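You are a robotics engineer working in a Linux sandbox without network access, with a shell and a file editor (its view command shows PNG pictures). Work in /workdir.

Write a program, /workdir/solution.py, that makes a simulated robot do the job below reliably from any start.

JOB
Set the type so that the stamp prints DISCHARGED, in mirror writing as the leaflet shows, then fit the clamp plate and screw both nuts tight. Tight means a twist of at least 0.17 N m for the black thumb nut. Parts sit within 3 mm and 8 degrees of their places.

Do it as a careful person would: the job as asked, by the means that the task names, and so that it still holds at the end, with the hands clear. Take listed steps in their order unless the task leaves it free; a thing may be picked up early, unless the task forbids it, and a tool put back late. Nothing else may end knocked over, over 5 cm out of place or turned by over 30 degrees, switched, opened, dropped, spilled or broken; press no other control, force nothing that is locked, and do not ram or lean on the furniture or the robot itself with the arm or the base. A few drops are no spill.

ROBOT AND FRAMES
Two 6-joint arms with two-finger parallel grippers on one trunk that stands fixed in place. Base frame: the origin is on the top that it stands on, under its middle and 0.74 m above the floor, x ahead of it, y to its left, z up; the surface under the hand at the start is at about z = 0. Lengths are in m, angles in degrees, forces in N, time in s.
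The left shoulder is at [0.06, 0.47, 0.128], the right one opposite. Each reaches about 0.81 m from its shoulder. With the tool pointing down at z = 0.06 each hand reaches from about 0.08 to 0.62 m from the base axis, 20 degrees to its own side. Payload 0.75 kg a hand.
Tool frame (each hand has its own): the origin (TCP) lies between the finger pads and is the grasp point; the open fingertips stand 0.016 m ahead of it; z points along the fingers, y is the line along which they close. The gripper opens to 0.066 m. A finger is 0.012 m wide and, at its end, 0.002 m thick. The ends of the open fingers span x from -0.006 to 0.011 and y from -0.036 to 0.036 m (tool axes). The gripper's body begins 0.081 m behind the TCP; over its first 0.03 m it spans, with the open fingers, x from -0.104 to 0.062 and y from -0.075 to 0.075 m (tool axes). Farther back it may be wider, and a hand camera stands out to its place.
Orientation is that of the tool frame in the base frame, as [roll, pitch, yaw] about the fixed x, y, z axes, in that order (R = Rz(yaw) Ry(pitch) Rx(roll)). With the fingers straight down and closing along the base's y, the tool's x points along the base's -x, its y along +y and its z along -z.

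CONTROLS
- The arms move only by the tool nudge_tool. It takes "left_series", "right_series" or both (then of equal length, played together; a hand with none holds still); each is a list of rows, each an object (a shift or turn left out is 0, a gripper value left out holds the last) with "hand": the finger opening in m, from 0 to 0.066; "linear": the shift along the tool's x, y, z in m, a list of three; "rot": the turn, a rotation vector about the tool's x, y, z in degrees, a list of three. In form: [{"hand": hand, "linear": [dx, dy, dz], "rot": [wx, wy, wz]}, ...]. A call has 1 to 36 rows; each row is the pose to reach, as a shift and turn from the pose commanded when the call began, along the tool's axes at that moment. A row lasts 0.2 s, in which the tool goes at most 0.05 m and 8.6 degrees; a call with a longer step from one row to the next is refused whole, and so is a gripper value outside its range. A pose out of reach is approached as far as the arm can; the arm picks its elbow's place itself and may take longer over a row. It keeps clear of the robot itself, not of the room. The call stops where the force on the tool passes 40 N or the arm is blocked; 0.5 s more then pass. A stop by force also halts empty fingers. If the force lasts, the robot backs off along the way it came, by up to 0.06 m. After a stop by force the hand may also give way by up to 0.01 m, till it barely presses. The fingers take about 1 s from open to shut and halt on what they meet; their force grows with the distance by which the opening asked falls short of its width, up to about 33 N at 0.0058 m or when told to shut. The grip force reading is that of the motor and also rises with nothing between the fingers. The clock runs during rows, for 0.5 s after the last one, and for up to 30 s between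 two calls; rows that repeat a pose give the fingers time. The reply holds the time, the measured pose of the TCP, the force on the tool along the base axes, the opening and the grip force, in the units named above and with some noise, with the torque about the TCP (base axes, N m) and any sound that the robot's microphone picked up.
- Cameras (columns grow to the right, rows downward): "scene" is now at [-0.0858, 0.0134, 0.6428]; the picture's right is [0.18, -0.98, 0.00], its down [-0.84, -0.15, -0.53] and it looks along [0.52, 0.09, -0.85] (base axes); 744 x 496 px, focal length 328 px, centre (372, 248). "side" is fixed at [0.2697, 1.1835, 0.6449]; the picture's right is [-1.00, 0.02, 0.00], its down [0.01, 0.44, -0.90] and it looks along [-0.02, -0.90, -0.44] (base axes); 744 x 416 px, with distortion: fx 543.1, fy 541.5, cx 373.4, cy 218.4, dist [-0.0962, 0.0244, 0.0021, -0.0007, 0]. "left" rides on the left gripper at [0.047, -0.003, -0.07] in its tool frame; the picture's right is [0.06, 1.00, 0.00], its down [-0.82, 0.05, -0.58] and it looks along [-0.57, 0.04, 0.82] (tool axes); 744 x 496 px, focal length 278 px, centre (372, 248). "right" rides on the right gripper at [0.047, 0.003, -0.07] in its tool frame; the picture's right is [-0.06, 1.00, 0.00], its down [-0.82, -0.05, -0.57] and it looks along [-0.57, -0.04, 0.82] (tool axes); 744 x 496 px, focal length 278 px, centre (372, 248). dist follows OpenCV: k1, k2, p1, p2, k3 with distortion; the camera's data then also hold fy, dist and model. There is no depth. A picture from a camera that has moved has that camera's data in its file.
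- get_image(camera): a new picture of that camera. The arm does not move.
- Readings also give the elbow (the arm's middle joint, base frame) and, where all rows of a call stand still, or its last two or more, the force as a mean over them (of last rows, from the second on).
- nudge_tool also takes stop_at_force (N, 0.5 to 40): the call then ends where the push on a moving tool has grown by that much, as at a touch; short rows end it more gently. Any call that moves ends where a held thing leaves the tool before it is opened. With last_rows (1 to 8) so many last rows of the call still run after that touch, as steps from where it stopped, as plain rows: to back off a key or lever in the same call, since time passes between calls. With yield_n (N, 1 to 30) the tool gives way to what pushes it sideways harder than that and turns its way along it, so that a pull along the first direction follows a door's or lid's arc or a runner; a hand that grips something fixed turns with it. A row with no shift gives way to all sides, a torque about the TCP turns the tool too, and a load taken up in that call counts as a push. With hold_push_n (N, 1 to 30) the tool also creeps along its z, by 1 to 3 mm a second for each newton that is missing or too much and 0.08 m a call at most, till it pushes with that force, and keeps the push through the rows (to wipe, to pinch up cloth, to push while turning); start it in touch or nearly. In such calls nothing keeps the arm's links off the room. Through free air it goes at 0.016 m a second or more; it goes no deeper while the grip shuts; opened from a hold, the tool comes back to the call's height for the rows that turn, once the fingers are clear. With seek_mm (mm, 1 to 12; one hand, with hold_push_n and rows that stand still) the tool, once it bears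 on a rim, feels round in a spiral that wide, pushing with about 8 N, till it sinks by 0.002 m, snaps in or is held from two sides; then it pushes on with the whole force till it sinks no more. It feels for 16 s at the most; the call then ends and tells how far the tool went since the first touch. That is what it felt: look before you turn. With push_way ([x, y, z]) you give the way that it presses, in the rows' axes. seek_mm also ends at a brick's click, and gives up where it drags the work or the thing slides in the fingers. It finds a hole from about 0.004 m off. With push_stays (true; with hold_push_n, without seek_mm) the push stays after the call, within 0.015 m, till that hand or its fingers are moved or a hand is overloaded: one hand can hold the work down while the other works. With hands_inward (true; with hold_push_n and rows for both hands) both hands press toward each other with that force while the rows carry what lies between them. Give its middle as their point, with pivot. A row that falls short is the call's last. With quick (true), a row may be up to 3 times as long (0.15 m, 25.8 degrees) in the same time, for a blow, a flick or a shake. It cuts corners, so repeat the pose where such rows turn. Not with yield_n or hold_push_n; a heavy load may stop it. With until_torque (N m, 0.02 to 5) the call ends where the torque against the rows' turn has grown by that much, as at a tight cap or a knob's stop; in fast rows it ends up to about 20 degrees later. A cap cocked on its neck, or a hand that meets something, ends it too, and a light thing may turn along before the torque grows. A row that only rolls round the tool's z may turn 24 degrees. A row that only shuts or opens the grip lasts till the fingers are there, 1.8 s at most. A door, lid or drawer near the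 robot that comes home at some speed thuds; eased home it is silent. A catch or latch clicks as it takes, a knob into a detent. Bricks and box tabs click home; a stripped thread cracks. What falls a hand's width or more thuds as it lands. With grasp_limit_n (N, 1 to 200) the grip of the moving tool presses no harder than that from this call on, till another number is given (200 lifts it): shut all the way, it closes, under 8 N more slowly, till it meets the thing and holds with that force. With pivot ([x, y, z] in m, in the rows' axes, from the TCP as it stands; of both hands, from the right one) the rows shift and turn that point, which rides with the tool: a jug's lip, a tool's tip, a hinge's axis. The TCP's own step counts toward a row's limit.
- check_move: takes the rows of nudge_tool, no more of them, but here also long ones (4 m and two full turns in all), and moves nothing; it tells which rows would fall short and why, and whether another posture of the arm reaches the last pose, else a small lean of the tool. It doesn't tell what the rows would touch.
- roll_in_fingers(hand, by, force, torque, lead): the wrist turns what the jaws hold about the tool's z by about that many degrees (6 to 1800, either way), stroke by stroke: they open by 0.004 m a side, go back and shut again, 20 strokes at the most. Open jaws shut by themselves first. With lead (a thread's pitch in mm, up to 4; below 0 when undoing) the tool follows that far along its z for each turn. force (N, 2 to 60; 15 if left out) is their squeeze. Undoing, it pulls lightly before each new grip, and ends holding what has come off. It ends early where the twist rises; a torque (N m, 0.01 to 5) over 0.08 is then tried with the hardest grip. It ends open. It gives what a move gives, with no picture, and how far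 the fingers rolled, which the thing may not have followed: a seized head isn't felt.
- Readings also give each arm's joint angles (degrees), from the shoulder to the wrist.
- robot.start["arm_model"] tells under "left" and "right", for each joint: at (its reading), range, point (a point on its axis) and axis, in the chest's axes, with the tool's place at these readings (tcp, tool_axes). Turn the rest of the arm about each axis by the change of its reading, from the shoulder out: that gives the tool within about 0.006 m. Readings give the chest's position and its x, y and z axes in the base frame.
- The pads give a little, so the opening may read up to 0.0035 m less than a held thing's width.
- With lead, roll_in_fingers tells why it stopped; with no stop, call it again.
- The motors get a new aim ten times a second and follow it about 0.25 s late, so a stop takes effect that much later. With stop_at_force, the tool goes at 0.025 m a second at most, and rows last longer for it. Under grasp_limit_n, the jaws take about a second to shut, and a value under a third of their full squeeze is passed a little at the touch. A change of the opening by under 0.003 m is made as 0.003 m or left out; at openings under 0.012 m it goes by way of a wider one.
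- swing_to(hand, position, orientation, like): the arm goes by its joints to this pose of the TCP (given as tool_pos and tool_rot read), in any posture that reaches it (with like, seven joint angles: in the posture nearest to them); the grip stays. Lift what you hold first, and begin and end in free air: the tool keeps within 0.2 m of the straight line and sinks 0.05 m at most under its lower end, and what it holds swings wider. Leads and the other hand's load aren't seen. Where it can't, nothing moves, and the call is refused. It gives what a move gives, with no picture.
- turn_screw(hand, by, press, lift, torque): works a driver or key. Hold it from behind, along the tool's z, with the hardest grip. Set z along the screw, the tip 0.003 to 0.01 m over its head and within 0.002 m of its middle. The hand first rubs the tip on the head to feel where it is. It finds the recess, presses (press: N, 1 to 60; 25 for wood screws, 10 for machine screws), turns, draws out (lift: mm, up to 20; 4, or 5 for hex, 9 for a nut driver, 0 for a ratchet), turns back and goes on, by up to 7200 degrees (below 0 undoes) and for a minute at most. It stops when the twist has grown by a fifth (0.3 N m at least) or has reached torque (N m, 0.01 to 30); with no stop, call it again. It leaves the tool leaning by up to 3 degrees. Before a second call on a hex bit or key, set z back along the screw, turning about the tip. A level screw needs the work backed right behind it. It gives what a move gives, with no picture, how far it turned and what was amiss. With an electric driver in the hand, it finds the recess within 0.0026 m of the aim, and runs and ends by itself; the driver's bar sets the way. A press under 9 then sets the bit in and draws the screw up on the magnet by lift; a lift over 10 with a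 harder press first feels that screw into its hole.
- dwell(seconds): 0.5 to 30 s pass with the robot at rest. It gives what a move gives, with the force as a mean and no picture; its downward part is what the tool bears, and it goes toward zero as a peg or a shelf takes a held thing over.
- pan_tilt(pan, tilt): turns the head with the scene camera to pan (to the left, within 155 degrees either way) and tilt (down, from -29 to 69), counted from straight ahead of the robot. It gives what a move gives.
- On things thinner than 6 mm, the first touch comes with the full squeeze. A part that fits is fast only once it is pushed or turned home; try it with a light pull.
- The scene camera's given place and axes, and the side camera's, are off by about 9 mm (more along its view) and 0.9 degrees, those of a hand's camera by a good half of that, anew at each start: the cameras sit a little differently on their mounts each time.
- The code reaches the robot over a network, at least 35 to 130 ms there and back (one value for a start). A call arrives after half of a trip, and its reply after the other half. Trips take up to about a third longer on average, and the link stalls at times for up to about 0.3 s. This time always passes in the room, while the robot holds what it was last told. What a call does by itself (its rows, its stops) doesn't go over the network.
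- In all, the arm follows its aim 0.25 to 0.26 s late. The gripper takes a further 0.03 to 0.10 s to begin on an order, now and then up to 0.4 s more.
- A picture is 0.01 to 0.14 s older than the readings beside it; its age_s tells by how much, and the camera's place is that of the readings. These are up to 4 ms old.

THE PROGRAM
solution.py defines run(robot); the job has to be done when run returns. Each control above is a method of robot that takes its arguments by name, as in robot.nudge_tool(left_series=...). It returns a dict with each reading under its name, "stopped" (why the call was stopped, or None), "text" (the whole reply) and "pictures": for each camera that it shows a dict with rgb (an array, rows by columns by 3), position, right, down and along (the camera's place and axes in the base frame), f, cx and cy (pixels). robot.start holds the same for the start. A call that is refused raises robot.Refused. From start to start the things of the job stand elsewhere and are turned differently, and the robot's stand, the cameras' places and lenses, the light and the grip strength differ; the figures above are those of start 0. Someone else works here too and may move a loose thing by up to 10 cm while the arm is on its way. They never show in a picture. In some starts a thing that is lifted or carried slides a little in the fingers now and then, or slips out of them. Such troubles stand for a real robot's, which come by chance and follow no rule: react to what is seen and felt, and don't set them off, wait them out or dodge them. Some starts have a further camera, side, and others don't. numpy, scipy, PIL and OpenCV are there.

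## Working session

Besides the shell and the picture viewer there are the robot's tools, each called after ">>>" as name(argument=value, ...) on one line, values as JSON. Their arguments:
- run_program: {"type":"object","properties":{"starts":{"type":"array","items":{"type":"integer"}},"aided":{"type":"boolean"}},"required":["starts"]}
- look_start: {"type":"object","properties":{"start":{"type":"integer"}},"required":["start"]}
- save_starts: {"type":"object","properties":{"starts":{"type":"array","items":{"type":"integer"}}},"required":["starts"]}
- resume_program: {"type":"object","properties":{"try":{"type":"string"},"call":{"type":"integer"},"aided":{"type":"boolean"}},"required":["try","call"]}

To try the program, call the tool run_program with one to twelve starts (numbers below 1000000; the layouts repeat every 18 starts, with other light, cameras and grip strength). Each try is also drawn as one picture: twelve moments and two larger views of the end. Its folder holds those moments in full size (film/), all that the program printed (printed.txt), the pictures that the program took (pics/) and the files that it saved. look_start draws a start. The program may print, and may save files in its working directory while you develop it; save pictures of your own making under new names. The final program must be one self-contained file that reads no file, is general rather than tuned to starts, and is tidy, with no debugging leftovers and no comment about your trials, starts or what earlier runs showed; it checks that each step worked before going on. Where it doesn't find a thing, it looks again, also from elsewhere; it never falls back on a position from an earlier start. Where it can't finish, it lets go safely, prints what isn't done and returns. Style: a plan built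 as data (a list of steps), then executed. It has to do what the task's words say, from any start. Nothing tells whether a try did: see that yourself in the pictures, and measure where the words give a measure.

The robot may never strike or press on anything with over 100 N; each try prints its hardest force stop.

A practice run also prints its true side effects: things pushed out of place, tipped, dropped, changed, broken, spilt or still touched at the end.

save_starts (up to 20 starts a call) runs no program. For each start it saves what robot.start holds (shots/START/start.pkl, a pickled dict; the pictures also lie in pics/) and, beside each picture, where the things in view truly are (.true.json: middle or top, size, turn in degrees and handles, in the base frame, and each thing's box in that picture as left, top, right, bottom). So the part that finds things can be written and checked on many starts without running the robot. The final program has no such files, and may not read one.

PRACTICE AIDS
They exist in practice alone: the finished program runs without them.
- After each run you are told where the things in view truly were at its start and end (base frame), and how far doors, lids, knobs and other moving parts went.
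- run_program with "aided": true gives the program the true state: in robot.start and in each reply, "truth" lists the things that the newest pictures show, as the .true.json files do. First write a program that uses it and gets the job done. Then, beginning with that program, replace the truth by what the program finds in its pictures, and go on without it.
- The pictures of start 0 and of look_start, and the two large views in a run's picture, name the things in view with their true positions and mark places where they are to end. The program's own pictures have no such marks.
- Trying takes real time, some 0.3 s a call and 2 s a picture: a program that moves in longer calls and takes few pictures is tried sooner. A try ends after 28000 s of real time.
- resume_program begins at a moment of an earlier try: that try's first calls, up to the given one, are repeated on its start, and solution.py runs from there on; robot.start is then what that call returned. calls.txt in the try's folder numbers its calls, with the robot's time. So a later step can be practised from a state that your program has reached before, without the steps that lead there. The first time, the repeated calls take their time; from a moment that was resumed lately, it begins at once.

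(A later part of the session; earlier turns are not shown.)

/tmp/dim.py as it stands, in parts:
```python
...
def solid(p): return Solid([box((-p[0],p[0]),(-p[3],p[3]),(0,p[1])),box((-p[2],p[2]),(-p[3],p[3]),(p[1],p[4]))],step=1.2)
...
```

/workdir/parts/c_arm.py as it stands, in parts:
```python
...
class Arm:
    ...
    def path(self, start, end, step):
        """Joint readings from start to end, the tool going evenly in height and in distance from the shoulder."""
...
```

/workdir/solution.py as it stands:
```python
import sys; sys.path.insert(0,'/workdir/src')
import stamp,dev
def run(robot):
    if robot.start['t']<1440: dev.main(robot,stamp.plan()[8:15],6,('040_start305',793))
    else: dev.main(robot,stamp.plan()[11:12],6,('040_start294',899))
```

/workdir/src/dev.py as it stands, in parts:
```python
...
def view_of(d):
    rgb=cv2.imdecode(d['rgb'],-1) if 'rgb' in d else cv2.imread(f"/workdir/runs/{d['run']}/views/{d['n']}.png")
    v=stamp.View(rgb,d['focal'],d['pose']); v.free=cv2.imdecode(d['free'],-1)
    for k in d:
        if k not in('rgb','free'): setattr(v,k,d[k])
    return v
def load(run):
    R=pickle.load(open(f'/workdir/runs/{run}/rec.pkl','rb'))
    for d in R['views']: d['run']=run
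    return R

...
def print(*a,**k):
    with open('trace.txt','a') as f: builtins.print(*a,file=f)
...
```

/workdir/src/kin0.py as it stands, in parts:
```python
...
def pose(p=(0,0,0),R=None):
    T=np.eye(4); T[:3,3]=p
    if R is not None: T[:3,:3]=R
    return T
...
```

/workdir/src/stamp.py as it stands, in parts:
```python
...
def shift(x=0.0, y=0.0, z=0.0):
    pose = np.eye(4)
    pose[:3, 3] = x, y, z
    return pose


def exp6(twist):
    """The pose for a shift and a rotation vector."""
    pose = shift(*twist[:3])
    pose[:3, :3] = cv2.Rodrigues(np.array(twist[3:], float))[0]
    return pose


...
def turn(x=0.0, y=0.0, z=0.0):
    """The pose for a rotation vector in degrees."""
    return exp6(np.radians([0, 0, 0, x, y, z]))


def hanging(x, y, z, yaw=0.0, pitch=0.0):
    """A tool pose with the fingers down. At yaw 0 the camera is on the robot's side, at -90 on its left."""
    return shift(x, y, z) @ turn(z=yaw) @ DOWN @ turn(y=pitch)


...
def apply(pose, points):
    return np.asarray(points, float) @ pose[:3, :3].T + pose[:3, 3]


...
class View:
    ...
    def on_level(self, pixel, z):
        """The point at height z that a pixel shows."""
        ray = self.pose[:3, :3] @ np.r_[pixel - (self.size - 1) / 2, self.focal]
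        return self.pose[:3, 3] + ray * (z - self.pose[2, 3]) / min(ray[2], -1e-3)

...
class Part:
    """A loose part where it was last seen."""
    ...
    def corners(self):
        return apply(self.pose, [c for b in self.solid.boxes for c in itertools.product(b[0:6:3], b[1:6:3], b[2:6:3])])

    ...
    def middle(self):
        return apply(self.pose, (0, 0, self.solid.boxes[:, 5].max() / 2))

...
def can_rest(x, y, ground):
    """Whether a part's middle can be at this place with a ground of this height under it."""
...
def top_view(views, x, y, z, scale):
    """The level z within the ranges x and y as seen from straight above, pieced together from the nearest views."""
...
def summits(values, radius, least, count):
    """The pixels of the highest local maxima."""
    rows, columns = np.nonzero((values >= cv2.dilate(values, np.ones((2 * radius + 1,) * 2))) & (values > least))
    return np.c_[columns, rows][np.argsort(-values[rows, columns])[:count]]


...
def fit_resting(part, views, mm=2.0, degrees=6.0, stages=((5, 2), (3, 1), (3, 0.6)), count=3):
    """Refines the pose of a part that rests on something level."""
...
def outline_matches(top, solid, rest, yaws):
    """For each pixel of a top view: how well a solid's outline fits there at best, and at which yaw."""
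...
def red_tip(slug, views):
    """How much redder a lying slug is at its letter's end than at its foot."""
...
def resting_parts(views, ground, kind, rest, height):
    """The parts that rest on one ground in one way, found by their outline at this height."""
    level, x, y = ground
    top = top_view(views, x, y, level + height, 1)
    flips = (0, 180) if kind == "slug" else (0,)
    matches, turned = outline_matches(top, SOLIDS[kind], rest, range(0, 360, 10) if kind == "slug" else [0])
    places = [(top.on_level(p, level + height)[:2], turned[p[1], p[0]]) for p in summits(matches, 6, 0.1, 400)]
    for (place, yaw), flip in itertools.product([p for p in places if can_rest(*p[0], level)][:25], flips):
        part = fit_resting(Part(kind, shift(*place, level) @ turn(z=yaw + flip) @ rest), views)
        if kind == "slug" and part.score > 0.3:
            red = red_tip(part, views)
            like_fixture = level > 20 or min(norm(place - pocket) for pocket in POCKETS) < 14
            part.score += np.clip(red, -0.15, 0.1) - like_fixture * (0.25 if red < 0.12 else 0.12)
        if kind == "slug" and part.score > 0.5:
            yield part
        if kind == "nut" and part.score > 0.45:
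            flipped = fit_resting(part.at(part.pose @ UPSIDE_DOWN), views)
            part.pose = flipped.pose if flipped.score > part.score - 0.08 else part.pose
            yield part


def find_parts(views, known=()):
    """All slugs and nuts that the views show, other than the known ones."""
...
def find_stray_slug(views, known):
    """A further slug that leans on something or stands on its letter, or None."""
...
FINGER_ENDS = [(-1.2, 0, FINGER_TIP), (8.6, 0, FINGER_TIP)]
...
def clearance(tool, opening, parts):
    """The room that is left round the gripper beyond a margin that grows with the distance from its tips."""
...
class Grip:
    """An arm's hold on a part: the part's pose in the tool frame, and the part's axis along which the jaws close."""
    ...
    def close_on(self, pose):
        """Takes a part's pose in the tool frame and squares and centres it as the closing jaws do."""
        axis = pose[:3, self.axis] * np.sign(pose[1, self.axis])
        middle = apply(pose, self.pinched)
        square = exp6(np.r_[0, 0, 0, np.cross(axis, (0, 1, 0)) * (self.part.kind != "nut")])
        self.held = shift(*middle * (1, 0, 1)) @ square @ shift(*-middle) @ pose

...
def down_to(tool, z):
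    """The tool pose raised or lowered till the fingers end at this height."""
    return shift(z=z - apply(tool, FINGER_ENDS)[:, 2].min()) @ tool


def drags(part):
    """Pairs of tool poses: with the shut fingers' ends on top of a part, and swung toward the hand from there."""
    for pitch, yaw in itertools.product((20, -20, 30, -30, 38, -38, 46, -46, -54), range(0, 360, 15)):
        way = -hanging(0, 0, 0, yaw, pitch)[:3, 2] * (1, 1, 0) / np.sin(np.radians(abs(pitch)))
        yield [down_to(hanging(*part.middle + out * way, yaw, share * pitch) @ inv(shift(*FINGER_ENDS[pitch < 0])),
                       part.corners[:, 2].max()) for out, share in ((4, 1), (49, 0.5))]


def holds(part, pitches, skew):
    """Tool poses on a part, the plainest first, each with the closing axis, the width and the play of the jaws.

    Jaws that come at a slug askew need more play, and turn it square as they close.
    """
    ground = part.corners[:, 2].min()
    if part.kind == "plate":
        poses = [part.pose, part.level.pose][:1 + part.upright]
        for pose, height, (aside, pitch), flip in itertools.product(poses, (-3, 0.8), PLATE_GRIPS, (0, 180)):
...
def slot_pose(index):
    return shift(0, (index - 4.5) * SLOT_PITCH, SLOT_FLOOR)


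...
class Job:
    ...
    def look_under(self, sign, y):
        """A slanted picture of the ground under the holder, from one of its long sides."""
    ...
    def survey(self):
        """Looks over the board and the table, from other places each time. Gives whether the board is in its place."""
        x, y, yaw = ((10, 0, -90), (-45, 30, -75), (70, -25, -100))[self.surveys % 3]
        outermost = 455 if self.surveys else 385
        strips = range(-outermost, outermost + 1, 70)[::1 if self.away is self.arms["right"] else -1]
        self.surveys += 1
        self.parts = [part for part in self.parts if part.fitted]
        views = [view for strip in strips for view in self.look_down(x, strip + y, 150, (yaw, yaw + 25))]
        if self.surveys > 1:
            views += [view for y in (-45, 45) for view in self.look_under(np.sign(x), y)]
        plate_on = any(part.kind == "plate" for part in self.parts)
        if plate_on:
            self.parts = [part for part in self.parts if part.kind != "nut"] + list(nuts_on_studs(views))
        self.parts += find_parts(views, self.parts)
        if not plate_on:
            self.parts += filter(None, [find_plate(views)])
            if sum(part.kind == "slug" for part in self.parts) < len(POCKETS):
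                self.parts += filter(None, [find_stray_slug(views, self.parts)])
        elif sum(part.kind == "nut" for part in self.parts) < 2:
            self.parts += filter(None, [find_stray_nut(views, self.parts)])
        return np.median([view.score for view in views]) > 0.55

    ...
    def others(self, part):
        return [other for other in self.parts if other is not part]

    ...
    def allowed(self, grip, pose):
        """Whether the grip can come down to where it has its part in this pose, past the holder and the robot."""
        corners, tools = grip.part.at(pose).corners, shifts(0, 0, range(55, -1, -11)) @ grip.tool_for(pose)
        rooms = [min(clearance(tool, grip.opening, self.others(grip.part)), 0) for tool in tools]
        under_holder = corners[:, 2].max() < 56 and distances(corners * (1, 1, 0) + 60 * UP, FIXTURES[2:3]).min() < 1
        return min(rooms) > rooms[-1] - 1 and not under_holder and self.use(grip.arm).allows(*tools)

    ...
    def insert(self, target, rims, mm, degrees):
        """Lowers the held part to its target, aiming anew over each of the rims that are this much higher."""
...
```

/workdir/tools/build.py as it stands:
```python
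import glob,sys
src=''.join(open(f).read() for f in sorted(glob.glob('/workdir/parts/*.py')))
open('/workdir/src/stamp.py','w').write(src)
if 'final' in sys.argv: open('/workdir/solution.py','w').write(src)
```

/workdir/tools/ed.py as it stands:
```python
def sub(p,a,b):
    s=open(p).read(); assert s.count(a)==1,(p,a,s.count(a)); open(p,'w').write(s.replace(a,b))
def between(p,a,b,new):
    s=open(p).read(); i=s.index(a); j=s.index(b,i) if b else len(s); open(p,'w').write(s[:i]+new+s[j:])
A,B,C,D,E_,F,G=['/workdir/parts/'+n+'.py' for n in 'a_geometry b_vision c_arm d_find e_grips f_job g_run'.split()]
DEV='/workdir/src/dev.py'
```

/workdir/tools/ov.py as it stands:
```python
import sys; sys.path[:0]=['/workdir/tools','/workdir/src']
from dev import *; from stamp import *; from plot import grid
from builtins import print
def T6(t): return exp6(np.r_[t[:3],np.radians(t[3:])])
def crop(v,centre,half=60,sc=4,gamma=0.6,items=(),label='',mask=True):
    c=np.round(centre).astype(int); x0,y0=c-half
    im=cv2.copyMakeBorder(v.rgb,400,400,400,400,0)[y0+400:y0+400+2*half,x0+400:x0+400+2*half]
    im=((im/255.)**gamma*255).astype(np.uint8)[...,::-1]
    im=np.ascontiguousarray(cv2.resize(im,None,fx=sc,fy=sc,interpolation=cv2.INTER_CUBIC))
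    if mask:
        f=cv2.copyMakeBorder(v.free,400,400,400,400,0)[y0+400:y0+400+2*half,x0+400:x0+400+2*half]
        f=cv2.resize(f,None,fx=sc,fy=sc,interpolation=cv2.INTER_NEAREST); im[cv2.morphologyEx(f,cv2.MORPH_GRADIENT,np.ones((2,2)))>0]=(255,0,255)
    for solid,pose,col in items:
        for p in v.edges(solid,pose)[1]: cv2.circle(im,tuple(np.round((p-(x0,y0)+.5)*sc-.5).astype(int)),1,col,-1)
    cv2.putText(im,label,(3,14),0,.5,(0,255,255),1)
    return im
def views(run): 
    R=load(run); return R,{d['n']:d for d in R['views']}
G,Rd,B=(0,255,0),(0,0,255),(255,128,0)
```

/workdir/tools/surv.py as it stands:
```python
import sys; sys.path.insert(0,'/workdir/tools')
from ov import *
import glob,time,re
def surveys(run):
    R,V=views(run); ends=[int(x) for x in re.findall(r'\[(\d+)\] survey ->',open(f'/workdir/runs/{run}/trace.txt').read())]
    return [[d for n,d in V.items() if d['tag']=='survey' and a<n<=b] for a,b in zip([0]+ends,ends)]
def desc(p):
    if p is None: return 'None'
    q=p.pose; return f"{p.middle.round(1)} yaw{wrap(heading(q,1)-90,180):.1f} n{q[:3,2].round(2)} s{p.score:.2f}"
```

View /tmp/m.png

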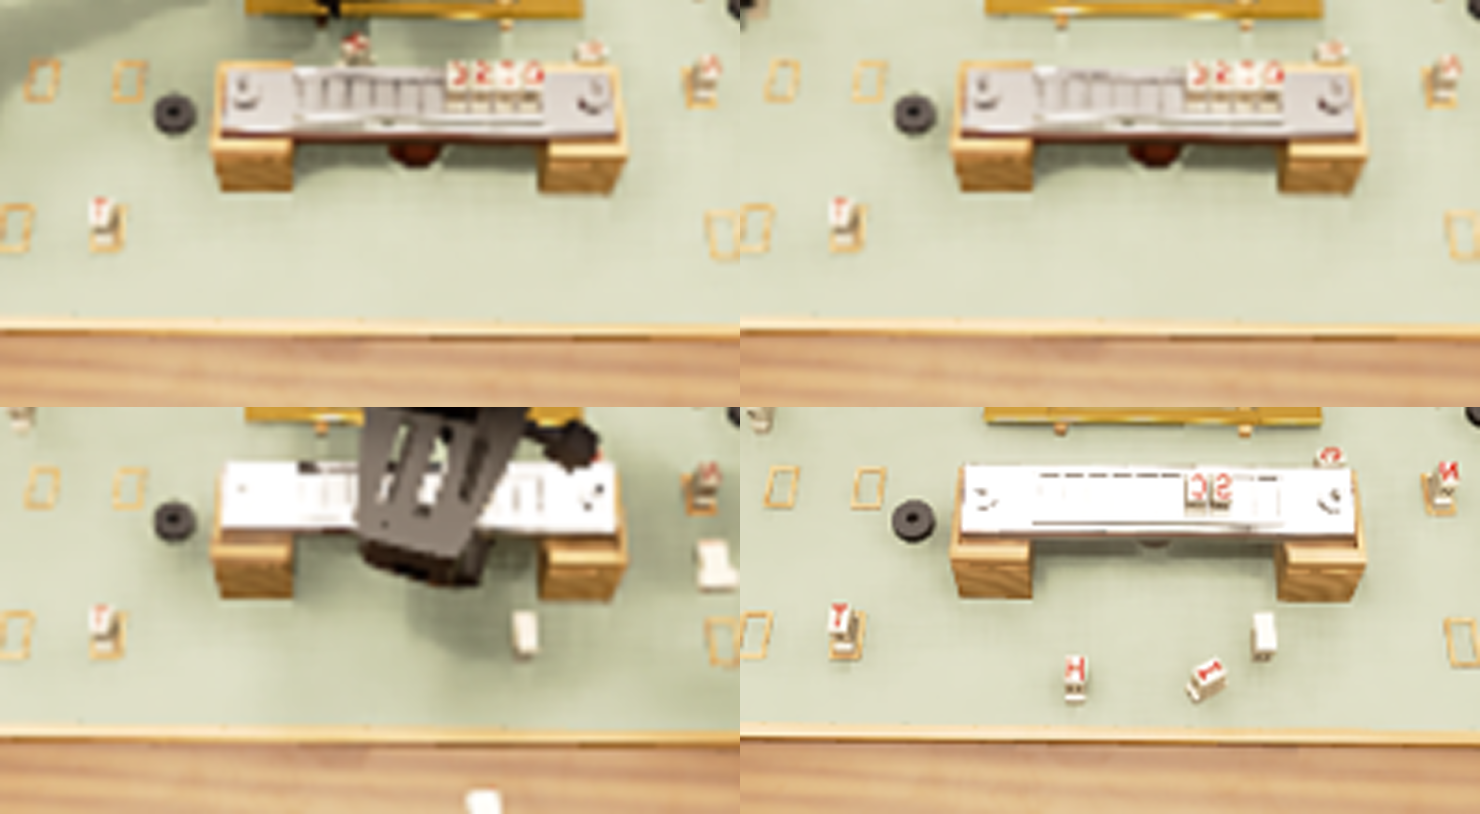

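```bash
cd /workdir && cat > /tmp/t40.py <<'E'
import sys; sys.path[:0]=['/workdir/tools','/tmp']
from surv import *
import pickle,harness,stamp
job=pickle.load(open('/workdir/runs/040_start305/state_255.pkl','rb'))
part=[p for p in job.parts if p.kind=='slug' and not p.letter and abs(p.middle[1])<50][0]
tool=part.pose@inv(exp6(np.r_[-9.7,-11.7,18,np.radians([-91.1,55.6,-26.4])]))
g=Grip(job.arms['right'],part,tool,0,16,25.2)
print('allowed',job.allowed(g,part.pose),[round(clearance(shift(z=z)@tool,41.2,job.others(part)),1) for z in range(0,56,11)],'corner x',part.corners[:,0].min().round(1))
g.close_on(g.held); print('squared corner x',part.at(tool@g.held).corners[:,0].min().round(1))
S=surveys('044_start294')
for k,p,hd in ((0,(-36.6,-55.9),62),(1,(-36.6,-55.9),62),(3,(-88.7,-56.7),9)):
    views=[view_of(d) for d in S[k]]
    top=top_view(views,*GROUNDS[0][1:],28,1); m,t=outline_matches(top,SLUG,ON_EDGE,range(0,360,10))
    pl=[(top.on_level(q,28)[:2],m[q[1],q[0]],t[q[1],q[0]]) for q in summits(m,6,0.1,400)]; pl=[q for q in pl if can_rest(*q[0],10)]
    print(k,'rank',[(i,round(float(q[1]),2),q[2]) for i,q in enumerate(pl) if norm(q[0]-p)<9])
    for flip in (0,180):
        q=fit_resting(Part('slug',shift(*p,10)@turn(z=hd+flip)@ON_EDGE),views); print('  ',round(q.score,2),round(red_tip(q,views),2),q.middle.round())
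    q=find_stray_slug(views,find_parts(views)+[Part('slug',slot_pose(i)) for i in range(7)]); print('  stray',desc(q))
E
OMP_NUM_THREADS=1 python /tmp/t40.py
```

```text
allowed False [np.float64(-1.4), np.float64(3.5), np.float64(7.4), np.float64(8.1), np.float64(8.5), np.float64(9.2)] corner x 16.4
squared corner x 17.7
0 rank []
   0.0 0.0 [-37. -56.  20.]
   0.0 0.0 [-36. -56.  20.]
  stray None
1 rank [(25, 0.18, np.float32(70.0))]
   0.35 -0.33 [-37. -57.  20.]
   0.63 0.15 [-36. -56.  20.]
  stray None
3 rank [(26, 0.18, np.float32(20.0))]
   0.34 0.0 [-87. -57.  20.]
   0.59 0.0 [-88. -57.  20.]
  stray None
```

```bash
cd /workdir && python - <<'E'
import pickle,numpy as np,glob
print([(np.array(pickle.load(open(f,'rb'))['pictures']['scene']['position'])*1000).round().astype(int).tolist() for f in sorted(glob.glob('/workdir/shots/*/start.pkl'))][:20])
E
cat > /tmp/e6.py <<'E'
import sys; sys.path.insert(0,'/workdir/tools')
from ed import *
sub(D,"if can_rest(*p[0], level)][:25]","if can_rest(*p[0], level)][:50]")
between(E_,"def drags(","def holds(",'''def drags(part):
    """Pairs of tool poses: with the shut fingers' ends on top of a part, and swung toward the hand from there."""
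    low, high = part.solid.boxes[:, :3].min(0) + 4.5, part.solid.boxes[:, 3:6].max(0) - 4.5
    for pitch, yaw in itertools.product((20, -20, 30, -30, 38, -38, 46, -46, -54), range(0, 360, 15)):
        way = -hanging(0, 0, 0, yaw, pitch)[:3, 2] * (1, 1, 0) / np.sin(np.radians(abs(pitch)))
        spot = apply(part.pose, np.clip(apply(inv(part.pose), part.middle + 6 * way), low, high))
        yield [down_to(hanging(*spot + out * way, yaw, share * pitch) @ inv(shift(*FINGER_ENDS[pitch < 0])),
                       part.corners[:, 2].max()) for out, share in ((0, 1), (45, 0.5))]


''')
sub(F,"FIXTURES[2:3]).min() < 1","FIXTURES[2:3]).min() < 3")
sub(F,"[view for y in (-45, 45) for view in self.look_under(np.sign(x), y)]","[view for y in (-45, 45) for sign in (1, -1) for view in self.look_under(sign, y)]")
E
export OMP_NUM_THREADS=1; (python /tmp/d39.py 0 > /tmp/p0 2>&1 & python /tmp/d39.py 1 > /tmp/p1 2>&1; wait); python /tmp/e6.py && python tools/build.py; (python /tmp/d39.py 0 > /tmp/o0 2>&1 & python /tmp/d39.py 1 > /tmp/o1 2>&1; wait); diff <(cat /tmp/p0 /tmp/p1) <(cat /tmp/o0 /tmp/o1) | cut -c1-260
```

```text
[[-86, 13, 643], [-80, 17, 650], [-91, 3, 637], [-94, -15, 636], [-87, -1, 640], [-92, 1, 636], [-84, -14, 645], [-81, -20, 649], [-89, 8, 639], [-87, 1, 640], [-87, 0, 640], [-87, -5, 640], [-85, 8, 643], [-83, 3, 644], [-75, 3, 654], [-94, 0, 635], [-92, 13, 634], [-79, 11, 650]]
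```

```bash
cd /workdir && ls parts tools src && wc -l parts/* && cat tools/build.py
```

```text
parts:
a_geometry.py
b_vision.py
c_arm.py
d_find.py
e_grips.py
f_job.py
g_run.py

src:
__pycache__
arm0.py
dev.py
kin0.py
stamp.py
vis0.py
wrapper.py

tools:
build.py
digest.py
ed.py
harness.py
mont.py
ov.py
plot.py
surv.py
   104 parts/a_geometry.py
   261 parts/b_vision.py
   414 parts/c_arm.py
   454 parts/d_find.py
   147 parts/e_grips.py
   627 parts/f_job.py
    39 parts/g_run.py
  2046 total
import glob,sys
src=''.join(open(f).read() for f in sorted(glob.glob('/workdir/parts/*.py')))
open('/workdir/src/stamp.py','w').write(src)
if 'final' in sys.argv: open('/workdir/solution.py','w').write(src)
```

```bash
cd /workdir && cat tools/harness.py | head -120
```

```text
import sys,json,pickle,time; sys.path[:0]=['/workdir/src','/workdir/tools']
import numpy as np, stamp
from stamp import *
import dev
from builtins import print
class Fake:
    class Refused(Exception): pass
    def __init__(s,st): s.start=st
def layout(s):
    th={}
    for c in ['scene','left','right','side']:
        try: d=json.load(open(f'/workdir/shots/{s}/pics/000_{c}.true.json'))
        except: continue
        for t in d['things']: th[(t['name'],tuple(t['centre']))]=t
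    return list(th.values())
def make(s,seed=0):
    rng=np.random.default_rng(seed+s)
    st=pickle.load(open(f'/workdir/shots/{s}/start.pkl','rb')); job=Job(Fake(st)); T=layout(s)
    H=next(np.array(t['centre'])*(1e3,1e3,0) for t in T if 'holder' in t['name'])
    for a in job.arms.values():
        a.base=shift(*-H); a.offsets=np.radians(rng.normal(0,1.5,6))*(seed>0)
    for t in T:
        c=np.array(t['centre'])*1e3-H; g=10*(t['foot_top_z'][0]>0.005)
        if 'slug' in t['name']:
            L=t['name'].split()[1].upper()
            if t['tilt']<30: p=Part('slug',shift(c[0],c[1],t['foot_top_z'][0]*1e3)@turn(z=t['yaw']+90),L)
            else:
                rest=ON_SIDE if abs(t['tilt']-90)<4 else ON_EDGE
                p=Part('slug',shift(c[0],c[1],g)@turn(z=t['yaw']+90+180*(seed%2))@rest,None)
            p.true=L; job.parts.append(p)
        elif 'nut' in t['name']: job.parts.append(Part('nut',shift(c[0],c[1],t['foot_top_z'][0]*1e3)))
    job.parts.append(Part('plate',PLATE_HOME.copy()))
    for L,(x,y) in (('N',(45,-180)),('T',(-55,180))):
        if not any(p.letter==L for p in job.parts): job.parts.append(Part('slug',shift(x,y,10),L))
    return job,H
LOG=[]
def pitch(t): return 180-lean(t)
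def take(job,grip):
    job.grip=grip; t=grip.tool_for(grip.part.pose)
    LOG.append(f"{grip.arm.side[0]}{pitch(t):.0f}/{clearance(t,grip.opening,job.others(grip.part)):.0f}"+('' if grip.opening-grip.width==10 else 'n'))
def put_down(job,pose):
    p=job.grip.part; was=p.upright; p.pose=pose; job.grip=None; LOG.append('>' if was or not p.upright else '^')
    if p.upright and p.kind=='slug': p.letter=getattr(p,'true',p.letter)
def insert(job,target,*a): job.grip.part.pose=target
Job.take=take; Job.put_down=put_down; Job.insert=insert; Job.use=lambda j,a:a; Arm.allows=lambda a,*p:True
_drag=Job.drag
if __name__=="__main__": Job.drag=lambda j,p:LOG.append("DRAG")
Job.let_go=lambda j:setattr(j,'grip',None); Job.look=lambda j,a:None; Job.see_seated=lambda *a:True
def start_nut(job,sign):
    nut=sorted(job.loose("nut"), key=lambda nut: -sign * nut.middle[1])[0]
    job.fetch(nut,[shift(0, sign * STUD_Y, STUD_TOP) @ turn(z=yaw) for yaw in range(0, 360, 20)])
    nut.pose,nut.fitted=nut_seat(sign),True; job.grip=None
    LOG.append(''.join(a.side[0] for a in job.arms.values() if a.reaches(round_nut(sign))).upper())
if __name__=='__main__':
  seed=int(sys.argv[1])
  for s in [int(a) for a in sys.argv[2:]] or range(18):
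    job,H=make(s,seed); job.type_read=True; out=f'{s:2d} {H[:2].round()} '; T0=time.process_time(); n=0
    for name,f,a in [(L,Job.set_letter,(i,)) for i,L in enumerate(WORD)]+[('P',Job.fit_plate,()),('n',start_nut,(-1,)),('n',start_nut,(1,))]:
        LOG.clear(); t0=time.process_time()
        try: f(job,*a)
        except Failed as e: LOG.append(f'FAIL({e})')
        dt=time.process_time()-t0; n+=sum('/' in l for l in LOG)
        out+=f"{name}:{''.join(LOG)}"+(f'({dt:.0f}s)' if dt>4 else '')+' '
    print(out,f'| {n} picks {time.process_time()-T0:.0f}s',flush=True)
```

```bash
cd /workdir && python tools/build.py && export OMP_NUM_THREADS=1 && (nohup python tools/harness.py 1 > /tmp/h1.txt 2>&1 &) ; (OMP_NUM_THREADS=1 nohup python tools/harness.py 2 > /tmp/h2.txt 2>&1 &) ; cat parts/a_geometry.py parts/b_vision.py
```

```text
"""Sets the stamp's type to DISCHARGED, fits the clamp plate and screws both nuts tight.

Lengths are in mm. Poses are 4 x 4 matrices in the board frame: its origin lies on the table under the
middle of the holder, x points to the leaflet, y along the holder to the robot's left, z up.
The arms' readings are some degrees off, so each arm first calibrates itself against the board's edges
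with its own camera. Every loose part is then found, taken and placed by what the hand cameras show.
"""
import copy
import functools
import itertools

import cv2
import numpy as np
from numpy.linalg import inv, norm
from scipy.spatial.transform import Rotation

WORD = "DISCHARGED"
SIDES = ("left", "right")

BOARD_TOP = 10.0
BOARD_X, BOARD_Y = (-115.0, 155.0), 330.0
POCKETS = [(x, s * y) for x in (45, -55) for y in (180, 235, 290) for s in (1, -1)]
SLOT_PITCH, SLOT_FLOOR, SLOT_RIM = 13.48, 72.0, 80.2
STUD_Y, COLLAR_TOP, PLATE_TOP, STUD_TOP = 98.0, 81.2, 86.2, 95.0
FINGER_TIP = 15.25
UP = np.array([0.0, 0.0, 1.0])
DOWN = np.diag([-1.0, 1.0, -1.0, 1.0])


class Failed(Exception):
    """A step, or one attempt at it, did not work."""


# ---------------------------------------------------------------- poses

def shift(x=0.0, y=0.0, z=0.0):
    pose = np.eye(4)
    pose[:3, 3] = x, y, z
    return pose


def exp6(twist):
    """The pose for a shift and a rotation vector."""
    pose = shift(*twist[:3])
    pose[:3, :3] = cv2.Rodrigues(np.array(twist[3:], float))[0]
    return pose


def log6(pose):
    return np.r_[pose[:3, 3], Rotation.from_matrix(pose[:3, :3]).as_rotvec()]


def turn(x=0.0, y=0.0, z=0.0):
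    """The pose for a rotation vector in degrees."""
    return exp6(np.radians([0, 0, 0, x, y, z]))


def hanging(x, y, z, yaw=0.0, pitch=0.0):
    """A tool pose with the fingers down. At yaw 0 the camera is on the robot's side, at -90 on its left."""
    return shift(x, y, z) @ turn(z=yaw) @ DOWN @ turn(y=pitch)


def frame(origin, axes):
    pose = shift(*origin)
    pose[:3, :3] = Rotation.from_matrix(np.transpose(axes)).as_matrix()
    return pose


def apply(pose, points):
    return np.asarray(points, float) @ pose[:3, :3].T + pose[:3, 3]


def skew(v):
    return np.array([[0, -v[2], v[1]], [v[2], 0, -v[0]], [-v[1], v[0], 0]])


def adjoint(pose):
    """Carries a twist from the pose's own frame into the frame that it is given in."""
    carry = np.kron(np.eye(2), pose[:3, :3])
    carry[:3, 3:] = skew(pose[:3, 3]) @ pose[:3, :3]
    return carry


def spread(mm, degrees):
    """A covariance of twists from standard deviations, one for all three axes or one for each."""
    return np.diag(np.r_[np.ones(3) * mm, np.ones(3) * np.radians(degrees)] ** 2)


def heading(pose, axis=0):
    return np.degrees(np.arctan2(pose[1, axis], pose[0, axis]))


def lean(pose):
    """The angle in degrees between the pose's z and the vertical."""
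    return np.degrees(np.arccos(np.clip(pose[2, 2], -1, 1)))


def apart(pose, other):
    """How far two poses are apart, a degree counting like 1.75 mm."""
    return norm(log6(inv(pose) @ other) * (1, 1, 1, 100, 100, 100))


def wrap(degrees, period=360):
    return (degrees + period / 2) % period - period / 2


# ---------------------------------------------------------------- edge models and pictures

def box(x, y, z, paint=1):
    return [min(x), min(y), min(z), max(x), max(y), max(z), paint]


def line(start, end, count):
    """Sample points and their tangents along a straight edge."""
    start, end = np.array(start, float), np.array(end, float)
    points = start + (end - start) * (np.arange(count)[:, None] + 0.5) / count
    return np.c_[points, np.tile((end - start) / norm(end - start), (count, 1))]


def ring(x, y, z, radius, count=12):
    angle = np.arange(count) * 2 * np.pi / count
    cos, sin = np.cos(angle), np.sin(angle)
    return np.c_[x + radius * cos, y + radius * sin, z + 0 * cos, -sin, cos, 0 * cos]


def hidden(boxes, eye, points):
    """Which of the points lie behind one of the boxes."""
    ray = eye - points
    ray = np.where(abs(ray) < 1e-6, 1e-6, ray)[:, None]
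    near = (boxes[:, :3] + 0.05 - points[:, None]) / ray
    far = (boxes[:, 3:6] - 0.05 - points[:, None]) / ray
    enter, leave = np.minimum(near, far).max(2), np.maximum(near, far).min(2)
    return ((enter < leave) & (leave > 0) & (enter < 1)).any(1)


class Solid:
    """A thing made of boxes, with sample points on its creases, its paint borders and further curves."""

    def __init__(self, boxes, curves=(), step=3.0):
        self.boxes = np.array(boxes, float).reshape(-1, 7)
        samples = np.vstack([self.creases(step), *curves])
        self.points, self.tangents = samples[:, :3], samples[:, 3:]

    def creases(self, step):
        samples = [np.zeros((0, 6))]
        for corners, axis, i, j in itertools.product(self.boxes, range(3), (0, 3), (0, 3)):
            start = np.roll([corners[axis], corners[(axis + 1) % 3 + i], corners[(axis + 2) % 3 + j]], axis)
            length = corners[axis + 3] - corners[axis]
            if length > 1.3 * step:
                count = int(length / (step if length < 200 else 2 * step))
                samples.append(line(start, start + np.eye(3)[axis] * length, count))
        samples = np.vstack(samples)
        u, v = (0.3 * np.roll(samples[:, 3:], k, 1) for k in (1, 2))
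        around = [samples[:, None, :3] + (a * u + b * v)[:, None] for a in (1, -1) for b in (1, -1)]
        paints = np.sort([(((p > self.boxes[:, :3]) & (p < self.boxes[:, 3:6])).all(2) * self.boxes[:, 6])
                          .max(1, initial=0) for p in around], 0)
        filled = (paints > 0).sum(0)
        samples = samples[(filled % 2 == 1) | ((filled == 2) & (paints[2] != paints[3]))]
        return samples[np.unique(np.round(samples[:, :3] / 0.8), axis=0, return_index=True)[1]]


def holder_boxes():
    return ([box((-20.7, 20.7), (-111.8, 111.8), (56, 66), 3), box((-18.8, 18.8), (-109.7, 109.7), (66, 71.8), 5)]
            + [box((s * 11.8, s * 15.6), (-70, 70), (71.8, SLOT_RIM), 4) for s in (1, -1)]
            + [box((-11.8, 11.8), k * SLOT_PITCH + np.array([-0.65, 0.65]), (71.8, 79.8), 6) for k in range(-5, 6)])


def board_boxes():
    boxes = [box(BOARD_X, (-BOARD_Y, BOARD_Y), (0, 9.9)), box((-107.5, 147.5), (-322.5, 322.5), (9, BOARD_TOP), 2)]
    for (x, y), s in itertools.product(POCKETS, (1, -1)):
        boxes += [box((x + s * 11.9, x + s * 14.6), (y - 9.1, y + 9.1), (10, 13)),
                  box((x - 11.9, x + 11.9), (y + s * 6.4, y + s * 9.1), (10, 13))]
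    for s in (1, -1):
        boxes += [box((-29.8, 29.8), (s * 73.2, s * 116.7), (10, 56)),
                  box((-21.7, 21.7), (s * 112.7, s * 116.7), (56, 63.7)),
                  box((21.7, 29.8), (s * 73.2, s * 116.7), (56, 63.7)),
                  box((-21.7, -29.8), (s * 73.2, s * 116.7), (56, 63.7))]
    return boxes


def finger_solid(opening):
    """The outline of both fingers as their own camera sees it, in the tool frame."""
    edges = (((9.64, 4.01, 10), (14.05, 13.78, -12), 12), ((8, 0, FINGER_TIP), (-1, 0, FINGER_TIP), 8),
             ((-3.11, 0.49, 10), (-23.13, 6.07, -45), 20))
    return Solid([], [line(*((x, s * (y + opening / 2), z) for x, y, z in ends), count)
                      for *ends, count in edges for s in (1, -1)])


STUD_RINGS = [ring(0, s * STUD_Y, z, r) for s in (1, -1) for z, r in ((COLLAR_TOP, 7.9), (STUD_TOP, 2))]
HOLDER = Solid(holder_boxes(), STUD_RINGS, step=2)
BOARD = Solid(board_boxes() + holder_boxes(), STUD_RINGS)
FINGER_SHADE = [(8.6, 0, FINGER_TIP), (9, 1.7, FINGER_TIP), (16.3, 19, -23.5), (16.5, 30, -28), (17, 160, -28),
                (-60, 160, -70), (-36, 6, -70), (-23, 5.5, -45), (-1.2, 0, FINGER_TIP)]


class View:
    """A picture with its camera's pose."""

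    def __init__(self, rgb, focal, pose):
        self.rgb, self.focal, self.pose = rgb, focal, pose
        self.size = np.array(rgb.shape[1::-1])
        self.free = np.ones(rgb.shape[:2], np.uint8)
        smooth = cv2.GaussianBlur(rgb.astype(np.float32), (0, 0), 0.7)
        vivid = 2 * smooth - smooth.mean(2, keepdims=True)
        self.gradient = [cv2.Sobel(vivid, -1, 1 - k, k, ksize=1) / 2 for k in (0, 1)]
        self.edge_maps, self.layers = {}, None

    def project(self, points):
        return self.pixels(apply(inv(self.pose), points))

    def pixels(self, local):
        return local[..., :2] / np.maximum(local[..., 2:], 1) * self.focal + (self.size - 1) / 2

    def on_level(self, pixel, z):
        """The point at height z that a pixel shows."""
        ray = self.pose[:3, :3] @ np.r_[pixel - (self.size - 1) / 2, self.focal]
        return self.pose[:3, 3] + ray * (z - self.pose[2, 3]) / min(ray[2], -1e-3)

    def shows(self, pixels):
        inside = ((pixels > 4) & (pixels < self.size - 5)).all(-1)
        column, row = np.moveaxis(np.clip(pixels, 0, self.size - 1).astype(int), -1, 0)
        return inside & (self.free[row, column] > 0)

    def cover(self, outline, margin=4):
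        """Leaves the polygon out of all later measurements."""
        corners = [np.round(outline).astype(np.int32)]
        cv2.fillPoly(self.free, corners, 0)
        cv2.polylines(self.free, corners, True, 0, 2 * margin)

    def without(self, parts):
        """This view with the parts left out."""
        view = copy.copy(self)
        view.free = self.free.copy()
        for part in parts:
            if (apply(inv(self.pose), part.corners)[:, 2] > 5).all():
                view.cover(cv2.convexHull(np.float32(self.project(part.corners)))[:, 0], 3)
        return view

    def edges(self, solid, pose):
        """The solid's visible edge samples: their points, pixels and normals in the picture."""
        to_camera = inv(self.pose) @ pose
        local = apply(to_camera, solid.points)
        pixels = self.pixels(local)
        along = self.pixels(local + solid.tangents @ to_camera[:3, :3].T) - pixels
        length = norm(along, axis=1)
        keep = np.flatnonzero((local[:, 2] > 20) & self.shows(pixels) & (length * local[:, 2] > 0.3 * self.focal))
        keep = keep[~hidden(solid.boxes, inv(to_camera)[:3, 3], solid.points[keep])]
        normals = along[keep, ::-1] / length[keep, None] * (1, -1)
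        cells = np.round(np.c_[pixels[keep] / 2, abs(normals[:, 0]) * 1.5]) @ (4096, 4, 1)
        apart = np.unique(cells, return_index=True)[1]
        return solid.points[keep[apart]], pixels[keep[apart]], normals[apart]

    def peaks(self, pixels, normals, reach):
        """Offsets and weights of the strongest edges that cross each normal."""
        step = 0.5 if reach < 8 else 1.0
        offsets = np.arange(-reach, reach + 0.01, step)
        tangents = normals[:, ::-1] * (-1, 1)
        grid = (pixels[:, None, None] + offsets[:, None, None] * normals[:, None, None]
                + np.arange(-2, 3)[:, None] * tangents[:, None, None]).astype(np.float32)
        gx, gy = (cv2.remap(g, grid.reshape(len(pixels), -1, 2), None, cv2.INTER_LINEAR)
                  .reshape(len(pixels), -1, 5, 3).mean(2) for g in self.gradient)
        across, along = (np.sqrt(((gx * d[:, :1, None] + gy * d[:, 1:, None]) ** 2).mean(2))
                         for d in (normals, tangents))
        before, here, after = across[:, :-2], across[:, 1:-1], across[:, 2:]
        strength = np.maximum(here - 1.5 * along[:, 1:-1], 0) * ((here > before) & (here >= after))
        place = offsets[1:-1] + step / 2 * (before - after) / np.minimum(before - 2 * here + after, -1e-6)
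        best = np.argsort(-strength, 1)[:, :4]
        strength, place = (np.take_along_axis(a, best, 1) for a in (strength, place))
        weight = strength ** 2 / (strength ** 2 + 36) * np.sqrt(strength / (strength[:, :1] + 1e-6))
        return np.where(strength > 0, place, 0), weight

    def edge_map(self, blur):
        """How much of an edge there is near each pixel, for eight directions."""
        if blur not in self.edge_maps:
            gx, gy = self.gradient
            xx, xy, yy = (gx * gx).mean(2), (gx * gy).mean(2), (gy * gy).mean(2)
            maps = []
            for angle in np.arange(8) * np.pi / 8:
                cos, sin = np.float32([np.cos(angle), np.sin(angle)])
                across = np.maximum(xx * cos * cos + 2 * xy * cos * sin + yy * sin * sin, 0)
                edge = np.maximum(np.sqrt(across) - 1.5 * np.sqrt(np.maximum(xx + yy - across, 0)), 0) ** 2
                edge = edge / (edge + 36) * self.free
                maps.append(cv2.GaussianBlur(edge, (0, 0), blur) - cv2.GaussianBlur(edge, (0, 0), 4 * blur))
            self.edge_maps[blur] = np.array(maps)
        return self.edge_maps[blur]


def scan(solid, view, pose, moves, blur=2):
    """The best of the poses move @ pose by the edges under the solid's outline, with its score."""
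    points, _, normals = view.edges(solid, pose)
    if len(points) < 10:
        return -1.0, pose
    some = slice(None, None, 1 + len(points) // 300)
    direction = np.round(np.arctan2(normals[some, 1], normals[some, 0]) / np.pi * 8).astype(int) % 8
    to_camera = (inv(view.pose) @ moves @ pose).astype(np.float32)
    local = points[some].astype(np.float32) @ to_camera[:, :3, :3].transpose(0, 2, 1) + to_camera[:, None, :3, 3]
    pixels = np.clip(view.pixels(local) + 0.5, 0, view.size - 1).astype(int)
    scores = view.edge_map(blur)[direction, pixels[..., 1], pixels[..., 0]].mean(1)
    return scores.max(), moves[scores.argmax()] @ pose


def shifts(*ranges):
    """All shifts of a grid, as an array of poses."""
    grid = np.stack(np.meshgrid(*ranges), -1).reshape(-1, 3)
    moves = np.tile(np.eye(4), (len(grid), 1, 1))
    moves[:, :3, 3] = grid
    return moves


WIDE = ((16, 6), (12, 4), (8, 3), (4, 1.5), (3, 0.8), (3, 0.6))
NEAR, FINE = WIDE[2:], WIDE[3:]


def fit(sightings, pose, covariance, stages=NEAR, expected=None):
    """Moves a pose till the edges of each (solid, view) lie on those in the picture.

    Gives the pose, the share of edges that were found, and the information that the pictures hold on it.
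    """
    expected = pose if expected is None else expected
    prior = inv(covariance)
    for reach, sigma in stages:
        rows = []
        for solid, view in sightings:
            points, pixels, normals = view.edges(solid, pose)
            if len(points):
                to_camera = inv(view.pose) @ pose
                local = apply(to_camera, points)
                slope = np.c_[normals, -(normals * local[:, :2]).sum(1) / local[:, 2]] * view.focal / local[:, 2:]
                slope = slope @ to_camera[:3, :3]
                rows.append((np.c_[slope, np.cross(points, slope)], *view.peaks(pixels, normals, reach)))
        if sum(len(row[0]) for row in rows) < 10:
            return pose, 0.0, np.zeros((6, 6))
        jacobian, places, weights = (np.vstack(column) for column in zip(*rows))
        twist, pull = np.zeros(6), prior @ log6(inv(pose) @ expected)
        for _ in range(8):
            match = weights * np.exp(-0.5 * ((places - (jacobian @ twist)[:, None]) / sigma) ** 2)
            match /= match.sum(1, keepdims=True) + 0.15
            found, trust = match.sum(1), 0.1 / sigma ** 2
            information = trust * jacobian.T @ (jacobian * found[:, None])
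            twist = np.linalg.solve(information + prior, trust * jacobian.T @ (match * places).sum(1) + pull)
        pose = pose @ exp6(twist)
    return pose, found.mean(), information


def lock_board(view):
    """Finds the board in a hand camera's picture whose pose may be several degrees off."""
    def about_camera(move):
        return view.pose @ move @ inv(view.pose)

    angles = np.arange(-9, 9.1, 0.5)
    moves = about_camera(np.array([turn(x, y) for x in angles for y in angles]))
    guesses = [scan(BOARD, view, about_camera(shift(z=z) @ turn(z=roll)), moves)
               for roll in range(-6, 7, 2) for z in (-18, 0, 18)]
    guesses.sort(key=lambda guess: -guess[0])
    return max((fit([(BOARD, view)], guess, spread(40, 6), WIDE) for _, guess in guesses[:4]), key=lambda f: f[1])


def board_in_scene(picture):
    """The board's pose in the robot's base frame from the scene camera, with its score."""
    camera = frame(1000 * np.array(picture["position"]), [picture[k] for k in ("right", "down", "along")])
    view = View(picture["rgb"], picture["f"], camera)
    moves = shifts(np.arange(-150, 151, 5), np.arange(-150, 151, 5), 0)
    guesses = [scan(BOARD, view, shift(260, 20) @ turn(z=yaw), moves) for yaw in range(-24, 25, 2)]
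    guesses.sort(key=lambda guess: -guess[0])
    return max((fit([(BOARD, view)], guess, spread(10, 1)) for _, guess in guesses[:3]), key=lambda f: f[1])[:2]
```

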